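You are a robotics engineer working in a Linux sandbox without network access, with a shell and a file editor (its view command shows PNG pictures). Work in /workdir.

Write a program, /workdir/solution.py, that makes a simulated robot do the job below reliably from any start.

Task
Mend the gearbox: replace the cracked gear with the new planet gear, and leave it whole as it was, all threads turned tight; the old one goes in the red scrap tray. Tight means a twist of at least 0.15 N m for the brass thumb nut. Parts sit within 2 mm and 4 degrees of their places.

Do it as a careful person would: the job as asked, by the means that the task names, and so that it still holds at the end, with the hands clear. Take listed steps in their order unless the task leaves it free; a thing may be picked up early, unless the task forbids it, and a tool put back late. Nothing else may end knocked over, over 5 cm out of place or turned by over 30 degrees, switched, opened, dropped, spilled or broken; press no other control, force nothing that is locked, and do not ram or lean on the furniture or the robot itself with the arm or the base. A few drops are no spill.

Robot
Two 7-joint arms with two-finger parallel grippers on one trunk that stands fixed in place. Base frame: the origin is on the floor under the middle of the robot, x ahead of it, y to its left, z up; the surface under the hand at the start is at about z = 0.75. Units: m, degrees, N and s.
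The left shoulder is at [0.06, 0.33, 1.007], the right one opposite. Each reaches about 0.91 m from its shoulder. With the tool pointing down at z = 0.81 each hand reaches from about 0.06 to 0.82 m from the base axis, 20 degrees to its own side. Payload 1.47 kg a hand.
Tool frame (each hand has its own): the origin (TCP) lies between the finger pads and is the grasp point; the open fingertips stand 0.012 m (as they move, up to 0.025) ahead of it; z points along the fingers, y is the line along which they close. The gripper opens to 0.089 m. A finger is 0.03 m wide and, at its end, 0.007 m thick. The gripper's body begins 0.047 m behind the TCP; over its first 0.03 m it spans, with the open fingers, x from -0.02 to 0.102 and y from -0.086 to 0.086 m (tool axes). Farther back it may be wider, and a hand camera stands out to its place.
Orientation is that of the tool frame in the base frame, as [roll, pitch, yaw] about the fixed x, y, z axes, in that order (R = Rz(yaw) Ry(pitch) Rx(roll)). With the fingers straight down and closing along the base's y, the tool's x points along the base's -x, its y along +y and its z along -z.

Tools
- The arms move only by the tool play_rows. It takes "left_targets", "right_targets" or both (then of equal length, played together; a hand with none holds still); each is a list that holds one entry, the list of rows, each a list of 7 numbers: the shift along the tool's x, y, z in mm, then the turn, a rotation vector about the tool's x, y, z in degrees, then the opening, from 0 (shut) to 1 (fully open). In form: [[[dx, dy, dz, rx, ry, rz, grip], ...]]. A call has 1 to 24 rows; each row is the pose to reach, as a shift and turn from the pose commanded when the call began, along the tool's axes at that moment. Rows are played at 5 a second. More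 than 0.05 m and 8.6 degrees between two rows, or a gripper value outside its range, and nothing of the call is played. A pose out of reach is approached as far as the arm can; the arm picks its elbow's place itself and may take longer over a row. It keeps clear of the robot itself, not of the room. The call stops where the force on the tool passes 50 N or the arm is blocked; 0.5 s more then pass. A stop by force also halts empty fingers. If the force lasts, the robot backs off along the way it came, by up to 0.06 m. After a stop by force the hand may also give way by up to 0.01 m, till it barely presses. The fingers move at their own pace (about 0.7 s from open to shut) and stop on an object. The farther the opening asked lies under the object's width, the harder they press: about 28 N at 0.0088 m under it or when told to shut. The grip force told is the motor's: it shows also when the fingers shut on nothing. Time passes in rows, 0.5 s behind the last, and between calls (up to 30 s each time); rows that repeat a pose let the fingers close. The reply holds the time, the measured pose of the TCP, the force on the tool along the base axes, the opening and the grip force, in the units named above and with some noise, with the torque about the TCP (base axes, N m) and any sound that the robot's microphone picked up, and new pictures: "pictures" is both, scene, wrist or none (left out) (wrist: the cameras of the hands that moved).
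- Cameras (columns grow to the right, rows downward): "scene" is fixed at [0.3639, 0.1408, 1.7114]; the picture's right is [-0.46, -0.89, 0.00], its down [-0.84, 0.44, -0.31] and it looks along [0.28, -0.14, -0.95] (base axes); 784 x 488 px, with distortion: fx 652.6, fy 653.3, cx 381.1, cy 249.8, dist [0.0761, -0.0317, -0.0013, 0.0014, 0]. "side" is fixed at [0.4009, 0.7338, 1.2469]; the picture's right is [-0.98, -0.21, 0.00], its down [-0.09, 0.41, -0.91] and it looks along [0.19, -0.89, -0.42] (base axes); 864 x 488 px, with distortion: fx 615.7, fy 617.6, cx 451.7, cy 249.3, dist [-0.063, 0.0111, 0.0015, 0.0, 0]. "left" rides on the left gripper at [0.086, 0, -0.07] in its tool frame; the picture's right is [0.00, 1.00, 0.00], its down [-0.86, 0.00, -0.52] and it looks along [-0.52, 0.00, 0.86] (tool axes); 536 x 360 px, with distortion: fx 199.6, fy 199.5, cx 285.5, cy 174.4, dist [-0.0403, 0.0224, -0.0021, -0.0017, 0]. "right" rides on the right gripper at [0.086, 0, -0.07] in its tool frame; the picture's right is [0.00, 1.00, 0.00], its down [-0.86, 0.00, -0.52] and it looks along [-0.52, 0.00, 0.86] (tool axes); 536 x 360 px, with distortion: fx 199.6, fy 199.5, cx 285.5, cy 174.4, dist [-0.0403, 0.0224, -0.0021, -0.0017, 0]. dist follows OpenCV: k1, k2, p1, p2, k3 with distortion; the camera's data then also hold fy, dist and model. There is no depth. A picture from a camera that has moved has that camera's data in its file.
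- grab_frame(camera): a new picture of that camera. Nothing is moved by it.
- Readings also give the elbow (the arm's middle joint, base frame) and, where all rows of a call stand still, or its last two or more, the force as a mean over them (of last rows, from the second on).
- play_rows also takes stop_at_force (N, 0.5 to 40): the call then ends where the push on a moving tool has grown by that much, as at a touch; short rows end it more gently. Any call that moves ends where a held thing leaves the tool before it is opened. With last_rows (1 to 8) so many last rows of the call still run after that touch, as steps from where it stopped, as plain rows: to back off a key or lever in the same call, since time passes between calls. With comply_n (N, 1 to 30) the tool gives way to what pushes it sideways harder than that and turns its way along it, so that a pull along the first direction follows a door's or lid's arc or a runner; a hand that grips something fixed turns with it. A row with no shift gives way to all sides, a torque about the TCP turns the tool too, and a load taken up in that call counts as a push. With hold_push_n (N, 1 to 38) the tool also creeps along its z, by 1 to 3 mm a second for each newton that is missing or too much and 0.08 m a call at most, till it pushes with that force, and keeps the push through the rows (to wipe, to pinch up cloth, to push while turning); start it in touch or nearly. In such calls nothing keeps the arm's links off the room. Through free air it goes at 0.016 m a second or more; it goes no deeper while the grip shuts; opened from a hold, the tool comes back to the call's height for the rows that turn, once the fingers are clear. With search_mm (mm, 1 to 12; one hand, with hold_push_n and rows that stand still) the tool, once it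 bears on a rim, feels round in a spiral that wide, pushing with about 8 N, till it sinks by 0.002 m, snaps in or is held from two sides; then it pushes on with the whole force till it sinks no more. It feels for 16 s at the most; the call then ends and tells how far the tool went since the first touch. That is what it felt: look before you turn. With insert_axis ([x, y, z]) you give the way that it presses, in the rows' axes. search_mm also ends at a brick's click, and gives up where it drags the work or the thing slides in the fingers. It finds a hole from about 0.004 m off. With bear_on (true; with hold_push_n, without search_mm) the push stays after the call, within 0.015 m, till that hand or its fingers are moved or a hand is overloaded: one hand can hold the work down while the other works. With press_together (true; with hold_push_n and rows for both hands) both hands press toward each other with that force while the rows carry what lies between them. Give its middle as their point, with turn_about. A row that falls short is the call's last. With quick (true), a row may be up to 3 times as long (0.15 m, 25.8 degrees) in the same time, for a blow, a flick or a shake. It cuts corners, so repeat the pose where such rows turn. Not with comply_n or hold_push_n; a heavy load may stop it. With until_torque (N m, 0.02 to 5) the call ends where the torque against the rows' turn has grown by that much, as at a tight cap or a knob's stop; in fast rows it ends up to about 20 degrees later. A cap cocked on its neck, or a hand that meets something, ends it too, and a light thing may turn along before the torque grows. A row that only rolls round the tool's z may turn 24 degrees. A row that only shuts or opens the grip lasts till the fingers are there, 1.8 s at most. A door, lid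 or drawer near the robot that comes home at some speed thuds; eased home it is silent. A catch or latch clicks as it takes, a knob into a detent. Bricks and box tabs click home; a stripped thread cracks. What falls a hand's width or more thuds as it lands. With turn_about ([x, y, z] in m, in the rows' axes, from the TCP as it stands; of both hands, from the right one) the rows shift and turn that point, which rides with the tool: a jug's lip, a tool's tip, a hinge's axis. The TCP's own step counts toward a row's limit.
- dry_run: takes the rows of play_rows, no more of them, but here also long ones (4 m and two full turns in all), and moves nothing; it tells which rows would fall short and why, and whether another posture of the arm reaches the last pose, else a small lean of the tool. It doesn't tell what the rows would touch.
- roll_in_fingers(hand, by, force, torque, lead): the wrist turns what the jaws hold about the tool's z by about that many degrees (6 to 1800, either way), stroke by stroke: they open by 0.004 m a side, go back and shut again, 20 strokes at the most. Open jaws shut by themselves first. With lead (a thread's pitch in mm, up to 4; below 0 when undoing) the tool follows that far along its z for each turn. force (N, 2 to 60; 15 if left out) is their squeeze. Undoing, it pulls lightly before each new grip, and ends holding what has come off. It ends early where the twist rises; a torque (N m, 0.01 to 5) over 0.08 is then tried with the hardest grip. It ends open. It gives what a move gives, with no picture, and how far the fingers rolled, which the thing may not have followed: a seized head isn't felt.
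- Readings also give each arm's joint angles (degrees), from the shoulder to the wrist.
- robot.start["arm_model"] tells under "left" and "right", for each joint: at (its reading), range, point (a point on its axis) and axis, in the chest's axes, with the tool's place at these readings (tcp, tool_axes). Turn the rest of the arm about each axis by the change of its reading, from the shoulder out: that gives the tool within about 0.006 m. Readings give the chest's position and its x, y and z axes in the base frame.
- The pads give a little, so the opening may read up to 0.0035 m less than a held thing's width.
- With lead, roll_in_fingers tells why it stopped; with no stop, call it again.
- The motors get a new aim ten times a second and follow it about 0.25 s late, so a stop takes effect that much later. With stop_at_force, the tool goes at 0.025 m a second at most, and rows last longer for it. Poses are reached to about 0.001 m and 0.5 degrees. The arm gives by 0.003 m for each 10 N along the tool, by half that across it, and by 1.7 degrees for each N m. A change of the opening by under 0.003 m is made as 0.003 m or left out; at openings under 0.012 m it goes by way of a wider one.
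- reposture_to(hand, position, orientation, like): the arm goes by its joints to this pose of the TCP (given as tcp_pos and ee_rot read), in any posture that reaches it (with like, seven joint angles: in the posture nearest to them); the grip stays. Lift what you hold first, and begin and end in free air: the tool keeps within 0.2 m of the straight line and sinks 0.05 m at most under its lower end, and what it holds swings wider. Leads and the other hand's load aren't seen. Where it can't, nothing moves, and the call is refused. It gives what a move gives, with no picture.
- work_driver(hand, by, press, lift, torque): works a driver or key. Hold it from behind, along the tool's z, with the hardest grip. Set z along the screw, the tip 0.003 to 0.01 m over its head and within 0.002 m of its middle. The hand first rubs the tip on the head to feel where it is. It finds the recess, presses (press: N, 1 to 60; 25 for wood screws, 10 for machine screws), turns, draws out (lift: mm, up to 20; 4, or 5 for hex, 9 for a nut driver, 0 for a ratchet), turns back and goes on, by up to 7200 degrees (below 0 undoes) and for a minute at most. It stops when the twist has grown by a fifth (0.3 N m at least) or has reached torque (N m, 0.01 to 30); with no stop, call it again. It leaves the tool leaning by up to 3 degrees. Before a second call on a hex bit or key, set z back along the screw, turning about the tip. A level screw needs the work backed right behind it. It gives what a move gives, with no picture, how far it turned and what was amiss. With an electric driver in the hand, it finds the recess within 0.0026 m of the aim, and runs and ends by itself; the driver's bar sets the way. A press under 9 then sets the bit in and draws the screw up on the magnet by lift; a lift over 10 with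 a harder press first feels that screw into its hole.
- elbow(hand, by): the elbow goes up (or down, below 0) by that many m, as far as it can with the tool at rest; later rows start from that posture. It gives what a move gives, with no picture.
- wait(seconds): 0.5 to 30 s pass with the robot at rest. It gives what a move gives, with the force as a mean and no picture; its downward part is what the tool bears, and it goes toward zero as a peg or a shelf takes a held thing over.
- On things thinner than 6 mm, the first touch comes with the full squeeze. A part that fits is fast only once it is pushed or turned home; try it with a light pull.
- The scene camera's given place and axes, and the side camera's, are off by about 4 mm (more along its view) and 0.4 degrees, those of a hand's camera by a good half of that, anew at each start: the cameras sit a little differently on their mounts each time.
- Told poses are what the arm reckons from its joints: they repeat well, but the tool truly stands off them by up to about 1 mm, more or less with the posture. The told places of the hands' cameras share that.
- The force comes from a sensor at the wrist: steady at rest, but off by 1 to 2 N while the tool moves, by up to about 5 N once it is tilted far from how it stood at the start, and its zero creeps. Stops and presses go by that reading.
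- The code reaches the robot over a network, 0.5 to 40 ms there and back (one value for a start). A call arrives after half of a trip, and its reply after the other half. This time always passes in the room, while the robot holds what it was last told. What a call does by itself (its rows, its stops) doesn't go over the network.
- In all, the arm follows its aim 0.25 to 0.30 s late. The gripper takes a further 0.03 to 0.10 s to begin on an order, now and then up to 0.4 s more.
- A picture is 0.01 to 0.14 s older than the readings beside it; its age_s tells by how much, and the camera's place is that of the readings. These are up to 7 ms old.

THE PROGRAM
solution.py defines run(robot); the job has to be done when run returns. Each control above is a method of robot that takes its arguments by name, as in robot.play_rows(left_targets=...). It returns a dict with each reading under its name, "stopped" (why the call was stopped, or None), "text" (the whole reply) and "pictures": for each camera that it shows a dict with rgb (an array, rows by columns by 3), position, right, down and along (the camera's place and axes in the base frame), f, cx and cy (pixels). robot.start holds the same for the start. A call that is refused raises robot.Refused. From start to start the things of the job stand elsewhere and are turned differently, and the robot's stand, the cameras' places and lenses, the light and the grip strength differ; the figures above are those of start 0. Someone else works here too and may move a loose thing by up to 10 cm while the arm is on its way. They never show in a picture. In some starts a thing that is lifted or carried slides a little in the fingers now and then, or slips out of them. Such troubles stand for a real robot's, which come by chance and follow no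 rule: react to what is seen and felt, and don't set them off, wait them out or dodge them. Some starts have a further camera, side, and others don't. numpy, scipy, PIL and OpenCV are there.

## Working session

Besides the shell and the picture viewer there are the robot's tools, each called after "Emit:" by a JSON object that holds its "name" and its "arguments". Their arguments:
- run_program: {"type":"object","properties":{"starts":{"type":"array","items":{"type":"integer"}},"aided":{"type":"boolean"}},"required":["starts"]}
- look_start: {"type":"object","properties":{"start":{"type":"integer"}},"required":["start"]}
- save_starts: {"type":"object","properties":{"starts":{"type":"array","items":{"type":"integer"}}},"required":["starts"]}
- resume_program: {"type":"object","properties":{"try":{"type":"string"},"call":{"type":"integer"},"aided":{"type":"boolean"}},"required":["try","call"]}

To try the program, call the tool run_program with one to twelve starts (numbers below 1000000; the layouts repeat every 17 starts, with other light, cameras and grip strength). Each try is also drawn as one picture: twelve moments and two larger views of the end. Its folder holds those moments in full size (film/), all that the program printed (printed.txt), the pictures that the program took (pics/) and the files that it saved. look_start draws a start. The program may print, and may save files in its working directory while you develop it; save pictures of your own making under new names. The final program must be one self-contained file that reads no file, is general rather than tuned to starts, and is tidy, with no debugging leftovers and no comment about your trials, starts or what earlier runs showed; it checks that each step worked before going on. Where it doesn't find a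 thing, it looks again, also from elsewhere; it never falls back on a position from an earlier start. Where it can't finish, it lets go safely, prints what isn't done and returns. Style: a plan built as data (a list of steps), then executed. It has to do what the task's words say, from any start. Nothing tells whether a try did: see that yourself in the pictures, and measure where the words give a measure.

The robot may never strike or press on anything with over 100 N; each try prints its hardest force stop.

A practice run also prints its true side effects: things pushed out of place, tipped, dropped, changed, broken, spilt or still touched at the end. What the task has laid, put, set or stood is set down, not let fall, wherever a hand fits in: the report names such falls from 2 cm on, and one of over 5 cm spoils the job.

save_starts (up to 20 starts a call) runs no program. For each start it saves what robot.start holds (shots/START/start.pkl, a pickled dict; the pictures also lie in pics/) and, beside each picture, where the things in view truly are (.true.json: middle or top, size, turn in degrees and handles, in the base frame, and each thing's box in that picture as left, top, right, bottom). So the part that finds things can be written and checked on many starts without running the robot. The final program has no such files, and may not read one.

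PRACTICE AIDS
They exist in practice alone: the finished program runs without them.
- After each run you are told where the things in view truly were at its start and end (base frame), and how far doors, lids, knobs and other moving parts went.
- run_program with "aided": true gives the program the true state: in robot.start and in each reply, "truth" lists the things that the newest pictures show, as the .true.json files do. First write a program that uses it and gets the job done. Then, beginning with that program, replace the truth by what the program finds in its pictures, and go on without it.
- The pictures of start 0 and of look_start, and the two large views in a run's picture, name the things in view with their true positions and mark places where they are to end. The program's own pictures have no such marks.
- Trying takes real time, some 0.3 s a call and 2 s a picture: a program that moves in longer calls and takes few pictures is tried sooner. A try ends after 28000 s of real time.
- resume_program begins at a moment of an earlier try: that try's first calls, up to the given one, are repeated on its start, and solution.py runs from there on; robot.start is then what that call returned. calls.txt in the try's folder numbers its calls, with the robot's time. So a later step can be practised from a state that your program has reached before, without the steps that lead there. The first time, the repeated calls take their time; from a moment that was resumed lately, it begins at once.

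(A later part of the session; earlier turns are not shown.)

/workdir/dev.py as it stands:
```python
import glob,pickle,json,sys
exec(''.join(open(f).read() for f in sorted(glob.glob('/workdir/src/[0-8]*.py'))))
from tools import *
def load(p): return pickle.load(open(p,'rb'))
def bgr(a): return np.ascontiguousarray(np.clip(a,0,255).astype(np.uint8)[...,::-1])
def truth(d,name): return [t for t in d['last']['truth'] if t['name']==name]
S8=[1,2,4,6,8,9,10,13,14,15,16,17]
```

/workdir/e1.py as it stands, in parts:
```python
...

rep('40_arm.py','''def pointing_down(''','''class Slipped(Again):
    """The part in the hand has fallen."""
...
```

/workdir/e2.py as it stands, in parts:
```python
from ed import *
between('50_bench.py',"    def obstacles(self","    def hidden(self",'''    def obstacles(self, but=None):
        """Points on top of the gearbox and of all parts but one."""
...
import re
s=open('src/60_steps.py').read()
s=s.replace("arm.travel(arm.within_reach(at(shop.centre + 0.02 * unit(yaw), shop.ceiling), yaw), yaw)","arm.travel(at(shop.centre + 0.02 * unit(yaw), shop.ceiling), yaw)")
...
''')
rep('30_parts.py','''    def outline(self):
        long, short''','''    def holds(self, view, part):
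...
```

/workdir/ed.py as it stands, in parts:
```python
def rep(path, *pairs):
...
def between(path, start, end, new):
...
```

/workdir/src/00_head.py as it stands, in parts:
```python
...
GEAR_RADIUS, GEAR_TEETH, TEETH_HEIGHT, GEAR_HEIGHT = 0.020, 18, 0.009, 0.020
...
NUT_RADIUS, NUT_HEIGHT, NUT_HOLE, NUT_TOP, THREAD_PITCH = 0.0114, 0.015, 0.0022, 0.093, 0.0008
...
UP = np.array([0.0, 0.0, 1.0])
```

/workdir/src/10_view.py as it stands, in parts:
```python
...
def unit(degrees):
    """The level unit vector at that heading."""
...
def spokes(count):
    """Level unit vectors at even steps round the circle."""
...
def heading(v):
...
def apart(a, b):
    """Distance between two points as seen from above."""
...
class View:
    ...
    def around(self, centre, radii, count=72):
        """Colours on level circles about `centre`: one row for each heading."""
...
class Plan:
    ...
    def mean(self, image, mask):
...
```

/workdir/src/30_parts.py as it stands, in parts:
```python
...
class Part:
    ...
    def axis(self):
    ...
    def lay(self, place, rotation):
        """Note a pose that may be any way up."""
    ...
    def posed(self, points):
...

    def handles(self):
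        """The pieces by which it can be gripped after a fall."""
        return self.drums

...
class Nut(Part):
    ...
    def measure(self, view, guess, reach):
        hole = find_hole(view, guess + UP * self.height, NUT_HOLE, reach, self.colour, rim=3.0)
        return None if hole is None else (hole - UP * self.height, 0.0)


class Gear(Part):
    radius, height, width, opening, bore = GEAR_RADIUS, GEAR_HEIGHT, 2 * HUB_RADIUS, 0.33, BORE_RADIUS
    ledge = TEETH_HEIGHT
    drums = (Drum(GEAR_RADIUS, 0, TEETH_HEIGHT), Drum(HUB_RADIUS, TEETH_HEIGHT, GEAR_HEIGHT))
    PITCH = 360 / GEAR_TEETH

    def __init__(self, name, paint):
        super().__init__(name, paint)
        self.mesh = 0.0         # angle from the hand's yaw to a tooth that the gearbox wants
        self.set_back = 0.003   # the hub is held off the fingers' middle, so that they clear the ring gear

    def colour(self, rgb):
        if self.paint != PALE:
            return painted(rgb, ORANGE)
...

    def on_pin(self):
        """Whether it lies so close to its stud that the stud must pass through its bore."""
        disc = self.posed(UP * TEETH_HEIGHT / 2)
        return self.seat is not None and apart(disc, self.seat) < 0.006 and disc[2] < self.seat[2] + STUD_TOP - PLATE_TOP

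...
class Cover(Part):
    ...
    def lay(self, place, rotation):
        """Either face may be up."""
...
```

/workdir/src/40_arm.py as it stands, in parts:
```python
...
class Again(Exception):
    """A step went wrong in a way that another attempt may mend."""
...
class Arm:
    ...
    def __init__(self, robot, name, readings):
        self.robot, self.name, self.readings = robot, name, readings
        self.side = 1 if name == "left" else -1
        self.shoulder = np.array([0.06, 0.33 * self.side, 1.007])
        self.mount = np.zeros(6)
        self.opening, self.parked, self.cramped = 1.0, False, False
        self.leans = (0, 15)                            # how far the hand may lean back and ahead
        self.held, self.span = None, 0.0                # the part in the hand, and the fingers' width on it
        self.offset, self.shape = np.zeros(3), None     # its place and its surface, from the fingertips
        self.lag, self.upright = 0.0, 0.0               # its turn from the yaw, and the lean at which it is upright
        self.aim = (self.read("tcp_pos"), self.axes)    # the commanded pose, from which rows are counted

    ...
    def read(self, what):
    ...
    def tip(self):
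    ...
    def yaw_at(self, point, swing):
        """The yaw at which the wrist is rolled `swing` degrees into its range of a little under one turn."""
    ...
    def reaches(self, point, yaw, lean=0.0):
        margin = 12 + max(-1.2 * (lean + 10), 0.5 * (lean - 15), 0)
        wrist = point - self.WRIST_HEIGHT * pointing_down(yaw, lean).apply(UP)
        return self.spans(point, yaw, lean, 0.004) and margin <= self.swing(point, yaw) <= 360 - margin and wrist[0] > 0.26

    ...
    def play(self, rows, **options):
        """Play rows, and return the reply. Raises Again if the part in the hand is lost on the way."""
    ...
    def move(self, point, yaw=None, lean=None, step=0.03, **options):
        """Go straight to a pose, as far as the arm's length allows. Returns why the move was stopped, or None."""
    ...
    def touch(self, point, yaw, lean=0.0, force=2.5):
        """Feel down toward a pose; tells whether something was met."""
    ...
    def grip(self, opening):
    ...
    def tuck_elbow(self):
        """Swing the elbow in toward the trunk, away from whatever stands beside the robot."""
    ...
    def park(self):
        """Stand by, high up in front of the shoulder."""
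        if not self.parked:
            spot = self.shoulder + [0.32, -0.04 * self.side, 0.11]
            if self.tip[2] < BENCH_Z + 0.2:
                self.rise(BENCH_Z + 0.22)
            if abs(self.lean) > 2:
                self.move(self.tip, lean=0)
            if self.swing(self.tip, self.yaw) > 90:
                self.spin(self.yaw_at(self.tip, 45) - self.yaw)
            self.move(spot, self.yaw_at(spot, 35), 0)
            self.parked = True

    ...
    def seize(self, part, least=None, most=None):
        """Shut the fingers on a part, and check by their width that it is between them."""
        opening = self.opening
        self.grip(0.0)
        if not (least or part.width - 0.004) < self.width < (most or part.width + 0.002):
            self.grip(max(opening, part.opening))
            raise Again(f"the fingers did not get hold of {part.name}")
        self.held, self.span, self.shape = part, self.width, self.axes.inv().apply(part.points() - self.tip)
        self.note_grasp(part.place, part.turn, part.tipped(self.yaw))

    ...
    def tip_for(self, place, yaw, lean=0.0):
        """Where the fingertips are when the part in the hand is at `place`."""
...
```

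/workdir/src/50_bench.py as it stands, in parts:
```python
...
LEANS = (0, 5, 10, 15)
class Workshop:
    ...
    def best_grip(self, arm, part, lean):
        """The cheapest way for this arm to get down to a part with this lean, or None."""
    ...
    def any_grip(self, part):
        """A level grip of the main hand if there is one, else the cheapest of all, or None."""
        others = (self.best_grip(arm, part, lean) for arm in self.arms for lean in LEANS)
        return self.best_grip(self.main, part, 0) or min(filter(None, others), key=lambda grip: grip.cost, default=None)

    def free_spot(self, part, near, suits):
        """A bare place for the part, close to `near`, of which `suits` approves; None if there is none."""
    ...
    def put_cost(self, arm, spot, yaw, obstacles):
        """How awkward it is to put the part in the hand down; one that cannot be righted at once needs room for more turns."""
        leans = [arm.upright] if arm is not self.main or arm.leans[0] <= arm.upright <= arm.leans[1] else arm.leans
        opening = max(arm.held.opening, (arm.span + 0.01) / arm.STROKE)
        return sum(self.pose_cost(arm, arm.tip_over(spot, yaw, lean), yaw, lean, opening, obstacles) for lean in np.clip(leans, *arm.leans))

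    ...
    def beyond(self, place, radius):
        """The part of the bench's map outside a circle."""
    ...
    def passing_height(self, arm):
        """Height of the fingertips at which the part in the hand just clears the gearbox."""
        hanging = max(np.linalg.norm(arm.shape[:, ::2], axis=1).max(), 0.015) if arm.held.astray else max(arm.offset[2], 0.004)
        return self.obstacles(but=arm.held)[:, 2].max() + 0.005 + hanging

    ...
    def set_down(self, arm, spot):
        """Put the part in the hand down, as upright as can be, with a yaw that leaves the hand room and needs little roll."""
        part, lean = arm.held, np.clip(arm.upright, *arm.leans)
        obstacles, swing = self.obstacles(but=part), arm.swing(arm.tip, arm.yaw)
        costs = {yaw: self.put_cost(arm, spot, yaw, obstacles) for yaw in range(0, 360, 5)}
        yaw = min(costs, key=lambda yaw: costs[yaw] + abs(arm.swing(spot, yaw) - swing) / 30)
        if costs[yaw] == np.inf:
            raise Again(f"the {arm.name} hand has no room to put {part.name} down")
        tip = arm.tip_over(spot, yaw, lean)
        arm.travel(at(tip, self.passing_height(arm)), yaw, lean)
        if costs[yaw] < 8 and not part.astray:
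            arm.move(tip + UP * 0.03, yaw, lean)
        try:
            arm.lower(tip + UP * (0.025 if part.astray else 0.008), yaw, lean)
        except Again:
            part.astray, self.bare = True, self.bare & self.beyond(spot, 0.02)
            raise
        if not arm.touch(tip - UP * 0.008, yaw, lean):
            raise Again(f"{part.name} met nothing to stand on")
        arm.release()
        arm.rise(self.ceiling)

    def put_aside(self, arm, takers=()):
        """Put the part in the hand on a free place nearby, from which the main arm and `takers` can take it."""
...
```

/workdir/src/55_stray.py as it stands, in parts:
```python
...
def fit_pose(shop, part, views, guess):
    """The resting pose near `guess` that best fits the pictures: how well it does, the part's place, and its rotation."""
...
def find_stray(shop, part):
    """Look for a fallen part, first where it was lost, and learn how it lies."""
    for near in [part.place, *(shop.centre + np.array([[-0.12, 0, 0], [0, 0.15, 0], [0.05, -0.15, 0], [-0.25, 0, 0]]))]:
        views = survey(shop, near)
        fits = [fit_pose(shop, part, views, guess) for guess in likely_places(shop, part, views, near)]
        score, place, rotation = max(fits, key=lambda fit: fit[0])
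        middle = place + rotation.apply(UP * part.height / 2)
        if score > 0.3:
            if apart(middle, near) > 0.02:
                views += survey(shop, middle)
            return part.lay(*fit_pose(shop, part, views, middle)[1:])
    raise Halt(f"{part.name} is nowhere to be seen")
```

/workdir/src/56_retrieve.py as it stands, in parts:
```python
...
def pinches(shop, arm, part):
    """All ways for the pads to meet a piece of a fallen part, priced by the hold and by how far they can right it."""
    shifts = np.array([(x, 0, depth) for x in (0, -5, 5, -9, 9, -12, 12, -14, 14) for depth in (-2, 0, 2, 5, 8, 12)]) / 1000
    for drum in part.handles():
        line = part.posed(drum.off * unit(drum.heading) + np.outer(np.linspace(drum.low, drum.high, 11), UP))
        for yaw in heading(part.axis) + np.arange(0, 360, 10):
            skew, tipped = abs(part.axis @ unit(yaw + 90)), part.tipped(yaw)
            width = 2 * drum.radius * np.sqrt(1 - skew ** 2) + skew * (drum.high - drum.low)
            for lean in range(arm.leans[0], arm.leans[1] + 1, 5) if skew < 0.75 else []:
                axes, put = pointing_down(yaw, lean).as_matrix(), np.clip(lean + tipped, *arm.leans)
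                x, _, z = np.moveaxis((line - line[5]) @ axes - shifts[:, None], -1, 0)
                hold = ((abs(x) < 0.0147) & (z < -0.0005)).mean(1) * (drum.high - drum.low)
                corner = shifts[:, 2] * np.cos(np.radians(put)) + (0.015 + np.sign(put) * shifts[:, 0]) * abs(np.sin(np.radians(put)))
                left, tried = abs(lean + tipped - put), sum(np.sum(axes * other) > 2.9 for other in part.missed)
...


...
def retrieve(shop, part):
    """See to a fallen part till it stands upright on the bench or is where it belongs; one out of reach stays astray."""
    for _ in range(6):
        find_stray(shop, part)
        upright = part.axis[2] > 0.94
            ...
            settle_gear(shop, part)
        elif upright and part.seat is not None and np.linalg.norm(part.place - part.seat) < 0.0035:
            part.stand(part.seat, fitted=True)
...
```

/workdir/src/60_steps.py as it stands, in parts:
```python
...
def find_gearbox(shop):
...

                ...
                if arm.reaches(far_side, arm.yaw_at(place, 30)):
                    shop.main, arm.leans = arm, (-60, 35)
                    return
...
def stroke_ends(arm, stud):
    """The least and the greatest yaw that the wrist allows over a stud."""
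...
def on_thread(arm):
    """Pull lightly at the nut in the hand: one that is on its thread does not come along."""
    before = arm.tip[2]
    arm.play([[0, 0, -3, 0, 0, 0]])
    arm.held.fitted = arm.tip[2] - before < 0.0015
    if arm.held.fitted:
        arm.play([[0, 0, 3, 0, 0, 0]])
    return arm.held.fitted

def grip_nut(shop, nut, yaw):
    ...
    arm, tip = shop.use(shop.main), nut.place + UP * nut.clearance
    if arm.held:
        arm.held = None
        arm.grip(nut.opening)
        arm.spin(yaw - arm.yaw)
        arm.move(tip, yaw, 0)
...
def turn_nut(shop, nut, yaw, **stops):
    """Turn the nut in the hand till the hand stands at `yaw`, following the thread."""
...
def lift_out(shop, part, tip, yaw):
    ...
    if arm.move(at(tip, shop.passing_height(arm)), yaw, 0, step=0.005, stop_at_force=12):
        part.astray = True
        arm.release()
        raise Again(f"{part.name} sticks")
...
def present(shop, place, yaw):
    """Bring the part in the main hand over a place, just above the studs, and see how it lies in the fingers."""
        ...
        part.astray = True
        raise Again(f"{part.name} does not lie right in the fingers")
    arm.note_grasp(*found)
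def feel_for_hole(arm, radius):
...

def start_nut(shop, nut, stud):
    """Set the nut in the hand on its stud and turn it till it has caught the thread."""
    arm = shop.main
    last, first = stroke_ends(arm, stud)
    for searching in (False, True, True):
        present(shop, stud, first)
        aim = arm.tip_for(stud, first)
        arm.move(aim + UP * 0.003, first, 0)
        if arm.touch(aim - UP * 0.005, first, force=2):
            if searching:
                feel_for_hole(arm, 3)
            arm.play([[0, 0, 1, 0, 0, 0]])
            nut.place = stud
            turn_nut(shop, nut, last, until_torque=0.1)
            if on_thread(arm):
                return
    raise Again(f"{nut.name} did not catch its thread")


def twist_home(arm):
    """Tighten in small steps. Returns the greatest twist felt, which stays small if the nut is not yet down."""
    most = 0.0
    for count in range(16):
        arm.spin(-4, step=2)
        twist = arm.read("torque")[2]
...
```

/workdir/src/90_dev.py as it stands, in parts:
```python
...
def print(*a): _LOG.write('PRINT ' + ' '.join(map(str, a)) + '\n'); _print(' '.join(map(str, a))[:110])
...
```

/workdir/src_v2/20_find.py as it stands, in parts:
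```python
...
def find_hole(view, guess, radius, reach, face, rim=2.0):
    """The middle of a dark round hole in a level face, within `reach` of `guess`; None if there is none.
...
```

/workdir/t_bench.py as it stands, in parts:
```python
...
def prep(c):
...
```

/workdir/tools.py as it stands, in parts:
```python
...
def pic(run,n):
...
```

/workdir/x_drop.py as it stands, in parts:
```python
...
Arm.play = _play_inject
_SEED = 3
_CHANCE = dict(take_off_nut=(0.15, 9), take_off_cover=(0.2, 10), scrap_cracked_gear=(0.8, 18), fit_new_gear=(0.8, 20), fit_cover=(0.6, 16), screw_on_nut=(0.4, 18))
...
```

```bash
cd /workdir && grep "#535 " runs/018_start6/log.txt | cut -c170-; grep leant runs/009_start1/log.txt | cut -c1-420; python3 -c "
from dev import *
for n in (531,545): d=pic('018_start6',n)[1]; print(d['right_elbow'],d['right_tcp_pos'],d['right_joint angles'])
import re
for f in sorted(glob.glob('runs/01[5-8]*/log.txt')):
    J=np.array([eval(m) for m in re.findall(r'play r .* j(\[.*?\])',open(f).read())])
    if len(J)>2: print(f[5:16],len(J),'j1',J[:,0].min(),J[:,0].max(),'j3',J[:,2].min(),J[:,2].max(),'j7',J[:,6].min(),J[:,6].max())
J=np.array([eval(m) for f in glob.glob('runs/01[78]*/log.txt') for m in re.findall(r'play l .* j(\[.*?\])',open(f).read())]); print(np.percentile(J,[0,1,50,99,100],axis=0))
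"
```

```text
1, -8, 83, -129]  || the right forearm leant on something, up to 33 N | stops so far: 1 | stopped in row 11 (right hand): the arm was blocked (forearm on something outside); the commanded pose is now the measured one
    #2 t3 repo r n1 [] -> [419.9, -216.4, 1089.0] [179.5, -0.4, 173.4] F[-0.2, 0.5, 0.4] T-0.01 w88.7 j7 -151.9 ey -0.3688  || the right forearm leant on something, up to 66 N | hardest press of base, trunk or arm so far: 43 N | stops so far: 1 | stopped (right hand): the arm was blocked; the commanded pose is now the measured one
[0.083, -0.085, 1.1741] [0.5361, 0.0384, 0.8891] [-83.3, -53.3, 101.4, 103.5, 67.8, 63.4, 127.6]
[0.0631, -0.3761, 1.301] [0.4357, -0.1705, 1.0891] [-120.9, 16.1, 149.5, 111.0, -8.5, 83.0, -129.0]
017_start15 30 j1 -21 19 j3 16 44 j7 -159 -124
017_start16 5 j1 -17 5 j3 16 27 j7 -154 -141
017_start2/ 29 j1 -21 23 j3 17 44 j7 -156 -130
017_start4/ 35 j1 -22 9 j3 16 42 j7 -156 -123
017_start9/ 9 j1 -16 2 j3 15 34 j7 -154 -141
018_start12 30 j1 -20 17 j3 16 40 j7 -156 -106
018_start14 29 j1 -20 32 j3 12 36 j7 -155 -55
018_start15 49 j1 -32 20 j3 17 59 j7 -161 -118
018_start6/ 8 j1 -121 -18 j3 17 150 j7 -154 142
018_start7/ 64 j1 -24 15 j3 12 43 j7 -157 -30
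[[-141.    -74.   -151.     28.   -141.    -74.   -172.  ]
 [ -89.79  -34.    -71.     37.    -64.     20.21 -163.  ]
 [  22.     33.      9.     96.     -1.     60.    -23.  ]
 [  87.     63.    111.    151.     86.     99.    168.  ]
 [ 152.     90.    156.    168.    167.    129.    173.  ]]
```

View /workdir/runs/018_start6/film.png

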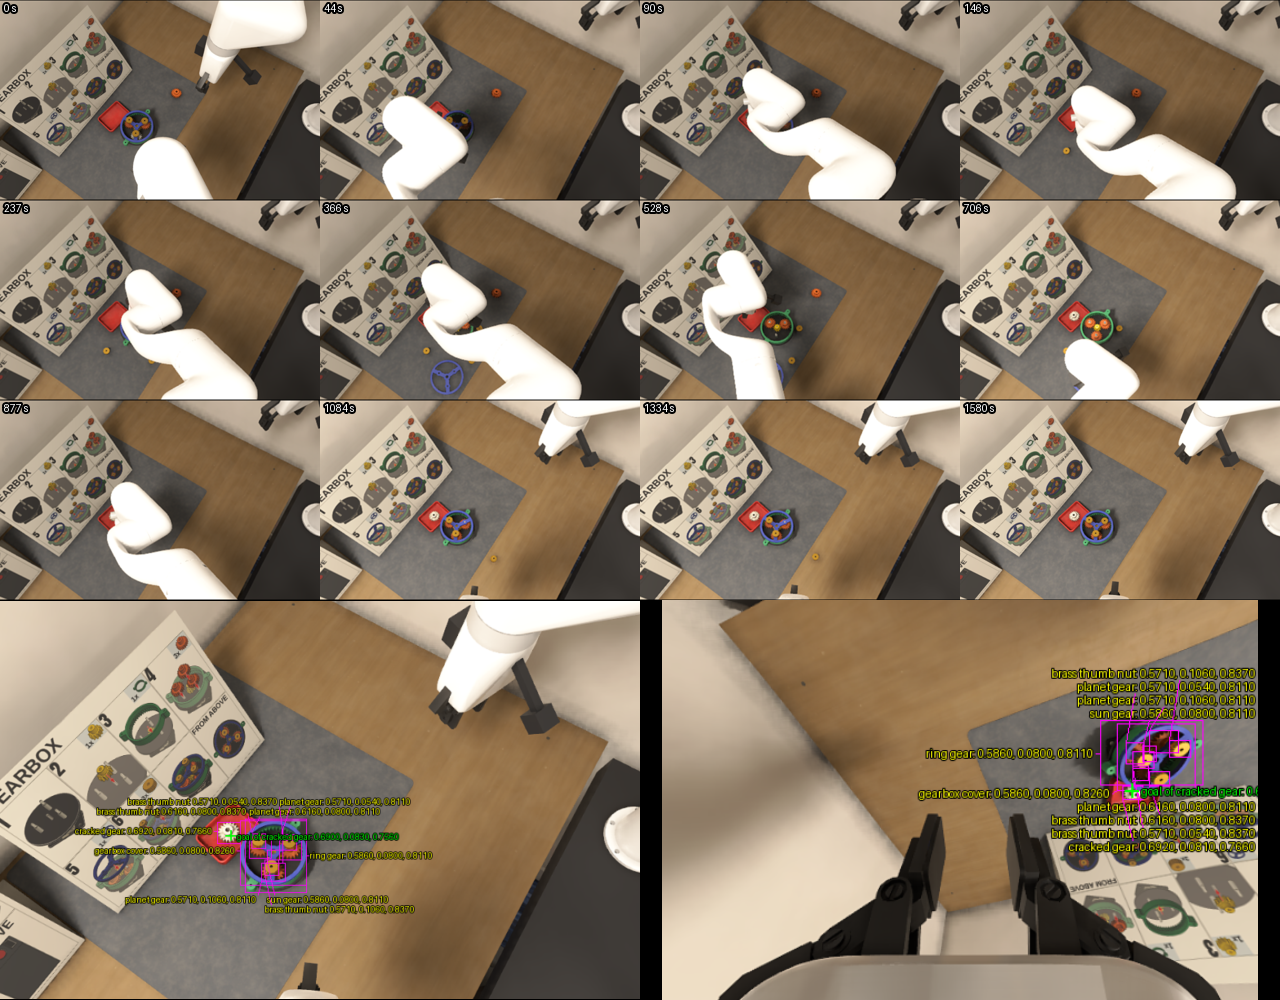

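```bash
cd /workdir && cat > e.py <<'E'
from ed import *
rep('30_parts.py',
'''    def handles(self):
        """The pieces''','''    def confirm(self, views):
        """Put right what the outline of a fallen part leaves in doubt."""

    def put_lean(self, upright, leans):
        """The lean, out of a range, at which to let go of the part, given the lean at which it would be upright."""
        return np.clip(upright, *leans)

    def handles(self):
        """The pieces''',
'''        return None if hole is None else (hole - UP * self.height, 0.0)
''','''        return None if hole is None else (hole - UP * self.height, 0.0)

    def confirm(self, views):
        """A nut that lies flat has much the same outline either way up; but on its head, its far edge seems nearer its hole."""
        middle, radii, edges = self.posed(UP * self.height / 2), np.linspace(0.0045, 0.0135, 19), []
        for view in views if abs(self.axis[2]) > 0.94 else []:
            hole = find_hole(view, middle + UP * self.height / 2, NUT_HOLE, 0.004, self.colour, rim=3.0)
            if hole is not None:
                away = spokes(72) @ unit(heading(hole - view.place)) > 0.96
                rgb = view.around(hole, radii)[0][away].mean(0)
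                edges.append(radii[1 + np.argmax(np.linalg.norm(rgb[2:] - rgb[:-2], axis=1))])
        if edges and (np.median(edges) > 0.01) != (self.axis[2] > 0):
            self.lay(2 * middle - self.place, self.tilt * Rotation.from_euler("x", np.pi))
''',
'''    def on_pin(self):''','''    def put_lean(self, upright, leans):
        """On its edge it would topple; if it cannot be righted at once, it is left propped on its hub."""
        left = upright - np.clip(upright, *leans)
        return np.clip(upright - np.sign(left) * self.PROPPED * (abs(left) > 60), *leans)

    def on_pin(self):''',
'''    PITCH = 360 / GEAR_TEETH
''','''    PITCH, PROPPED = 360 / GEAR_TEETH, 134
''')
rep('55_stray.py','''            return part.lay(*fit_pose(shop, part, views, middle)[1:])
''','''            part.lay(*fit_pose(shop, part, views, middle)[1:])
            part.confirm(views)
            return
''')
rep('56_retrieve.py','np.clip(lean + tipped, *arm.leans)','part.put_lean(lean + tipped, arm.leans)',
'for _ in range(6):','for _ in range(10):',
'''upright and part.seat is not None and np.linalg.norm(part.place - part.seat) < 0.0035:''',
'''upright and part.seat is not None and np.linalg.norm((part.place - part.seat).clip(None, 1) * [1, 1, 1]) < 0.0035:''')
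rep('56_retrieve.py','''upright and part.seat is not None and np.linalg.norm((part.place - part.seat).clip(None, 1) * [1, 1, 1]) < 0.0035:''',
'''upright and part.seat is not None and apart(part.place, part.seat) < 0.003 and -0.008 < (part.place - part.seat)[2] < 0.0035:''')
rep('50_bench.py','''        part, lean = arm.held, np.clip(arm.upright, *arm.leans)
''','''        part, lean = arm.held, arm.held.put_lean(arm.upright, arm.leans)
''',
'''        leans = [arm.upright] if arm is not self.main or arm.leans[0] <= arm.upright <= arm.leans[1] else arm.leans
''','''        lean = arm.held.put_lean(arm.upright, arm.leans)
        leans = {lean, *arm.leans} if arm is self.main and lean != arm.upright else {lean}
''',
'''opening, obstacles) for lean in np.clip(leans, *arm.leans))''','''opening, obstacles) for lean in leans)''',
'''[:, 2].max() + 0.005 + hanging''','''[:, 2].max() + 0.008 + hanging''',
'''        """A level grip of the main hand if there is one, else the cheapest of all, or None."""
        others = (self.best_grip(arm, part, lean) for arm in self.arms for lean in LEANS)
        return self.best_grip(self.main, part, 0) or min(filter(None, others), key=lambda grip: grip.cost, default=None)
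''','''        """A level grip of the main hand if there is one, else the cheapest of all, or None."""
        others = (self.best_grip(arm, part, lean) for arm in self.arms for lean in LEANS)
        return self.best_grip(self.main, part, 0) or min(
            filter(None, others), key=lambda grip: grip.cost + 10 * (grip.arm is not self.main), default=None)
''')
rep('40_arm.py','''        self.leans = (0, 15)                            # how far the hand may lean back and ahead
''','''        self.leans, self.most_swing = (0, 15), 180      # how far the hand may lean and roll; more swings the elbow out
''',
'''<= 360 - margin and''','''<= self.most_swing - margin and''',
'''            self.move(spot, self.yaw_at(spot, 35), 0)
''','''            if self.move(spot, self.yaw_at(spot, 35), 0):
                self.tuck_elbow()
                self.move(spot, self.yaw_at(spot, 35), 0)
''',
'''            self.grip(max(opening, part.opening))
''','''            self.grip(max(opening, part.opening))
            part.fitted, part.astray = False, part.astray or part.fitted
''')
rep('60_steps.py','shop.main, arm.leans = arm, (-60, 35)','shop.main, arm.leans, arm.most_swing = arm, (-60, 35), 360',
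'''    before = arm.tip[2]
    arm.play([[0, 0, -3, 0, 0, 0]])
    arm.held.fitted = arm.tip[2] - before < 0.0015
    if arm.held.fitted:
        arm.play([[0, 0, 3, 0, 0, 0]])
''','''    before = arm.tip
    arm.move(before + UP * 0.003)
    arm.held.fitted = arm.tip[2] - before[2] < 0.001
    if arm.held.fitted:
        arm.move(before)
''',
'''        part.astray = True
        raise Again(f"{part.name} does not lie right''','''        raise Again(f"{part.name} does not lie right''')
between('60_steps.py','def start_nut','def twist_home','''def start_nut(shop, nut, stud):
    """Set the nut in the hand on its stud and turn it till it has caught the thread."""
    arm, missed = shop.main, False
    last, first = stroke_ends(arm, stud)
    for _ in range(4):
        present(shop, stud, first)
        aim = arm.tip_for(stud, first)
        arm.move(aim + UP * 0.008, first, 0)
        if not arm.touch(aim - UP * 0.005, first, force=2):
            break
        if arm.tip[2] - aim[2] > 0.0015:
            arm.offset[2] += arm.tip[2] - aim[2]    # it has slid down in the fingers, and so seemed to lie off to one side
            continue
        if missed:
            feel_for_hole(arm, 3)
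        arm.play([[0, 0, 1, 0, 0, 0]])
        nut.place, missed = stud, True
        turn_nut(shop, nut, last, until_torque=0.1)
        if on_thread(arm):
            return
    raise Again(f"{nut.name} did not catch its thread")


''')
rep('70_plan.py','''        if arm.held:
            shop.put_aside(arm)
''','''        if arm.held:
            arm.held.astray = True
            shop.put_aside(arm)
''')
rep('50_bench.py','''            part.astray, self.bare = True, self.bare & self.beyond(spot, 0.02)
''','''            self.bare &= self.beyond(spot, 0.02)
''')
E
python3 e.py && cat > t.py <<'E'
from t_bench import *
import pickle
C=pickle.load(open('cases.pkl','rb')); bad=0;n=0
for i,c in enumerate(C):
    if c['kind']=='nut' and (c['tilt']<8 or c['tilt']>172):
        shop,part,views=prep(c)
        for r in (Rotation.identity(),Rotation.from_euler('x',np.pi)):
            part.lay(c['centre']+[.001,-.001,.002]-r.apply(UP*.0075),r); part.confirm(views); n+=1; bad+=(part.axis[2]>0)!=(c['tilt']<90)
print(n,bad)
E
python3 t.py; sed -i 's/^_SEED = 3/_SEED = 4/' x_drop.py; ./build.py dev extra=x_drop.py; sed -n 372,382p runs/018_start15/log.txt | cut -c1-150; grep -A6 "cracked gear,(0.04076" runs/018_start15/log.txt | grep truth | head -1 | grep -o "cracked[^;]*"
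```

```text
100 0
1910 lines
  locate(,cracked gear) = pic265 [0.1s]
    #266 t462 play l n4 [-0.1, 0.1, -107.1, 0.0, 0.1, -0.0, 0.4] -> [443.1, 133.8, 997.3] [179.9, 0.0, -167.1] F[0.9, -0.3, -0.8] T0.0 w36.0 j[15, -9,
    #267 t464 play l n8 [26.5, 167.0, -144.9, 0.0, -0.1, -15.0, 0.4] -> [380.4, 290.6, 1141.9] [-179.7, 0.0, -152.3] F[0.8, -0.3, -0.8] T0.0 w36.0 j[8
    #268 t469 play r n17 [158.0, 389.4, 252.1, 0.0, 0.1, -42.5, 0.3] -> [423.2, 129.3, 890.0] [-179.9, 0.5, -165.3] F[0.0, -0.2, 0.3] T0.01 w29.6 j[17
    #269 t473 play r n10 [0.3, -0.1, 99.0, -0.0, 0.1, 0.0, 0.3] -> [423.6, 128.1, 791.3] [-179.9, 0.5, -165.3] F[0.1, -0.2, 0.2] T0.0 w29.6 j[20, 42, 
    #270 t476 play r n12 [0.2, 0.1, 11.0, -0.0, 0.1, 0.0, 0.3] -> [423.7, 128.5, 781.0] [-179.7, 0.0, -165.3] F[0.0, -0.1, 0.3] T0.0 w29.6 j[20, 43, 3
    #271 t477 play r n1 [0.2, -0.0, -7.8, -0.0, 0.0, 0.0, 0.3] -> [423.0, 128.9, 787.9] [-179.8, 0.0, -165.3] F[0.0, 0.0, 0.1] T0.0 w29.6 j[20, 42, 38
    #272 t478 play r n1 [0.0, 0.0, 0.0, 0.0, 0.0, 0.0, 0.0] -> [423.4, 128.5, 788.3] [-179.8, 0.1, -165.3] F[0.1, 0.2, 0.1] T0.0 w0.0 j[20, 42, 38, 98
    #273 t479 play r n1 [0.0, 0.0, 0.0, 0.0, 0.0, 0.0, 0.3] -> [423.3, 128.5, 788.3] [-179.8, 0.1, -165.3] F[0.0, 0.1, 0.2] T0.0 w28.8 j[20, 42, 38, 9
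  take(,cracked gear,(0.04076,right,[422.6 128.2 752. ],14.61,0)) !! Again('the fingers did not get hold of the cracked gear')
PRINT trying again: the fingers did not get hold of the cracked gear
cracked [358, 159, 760] 124/0
```

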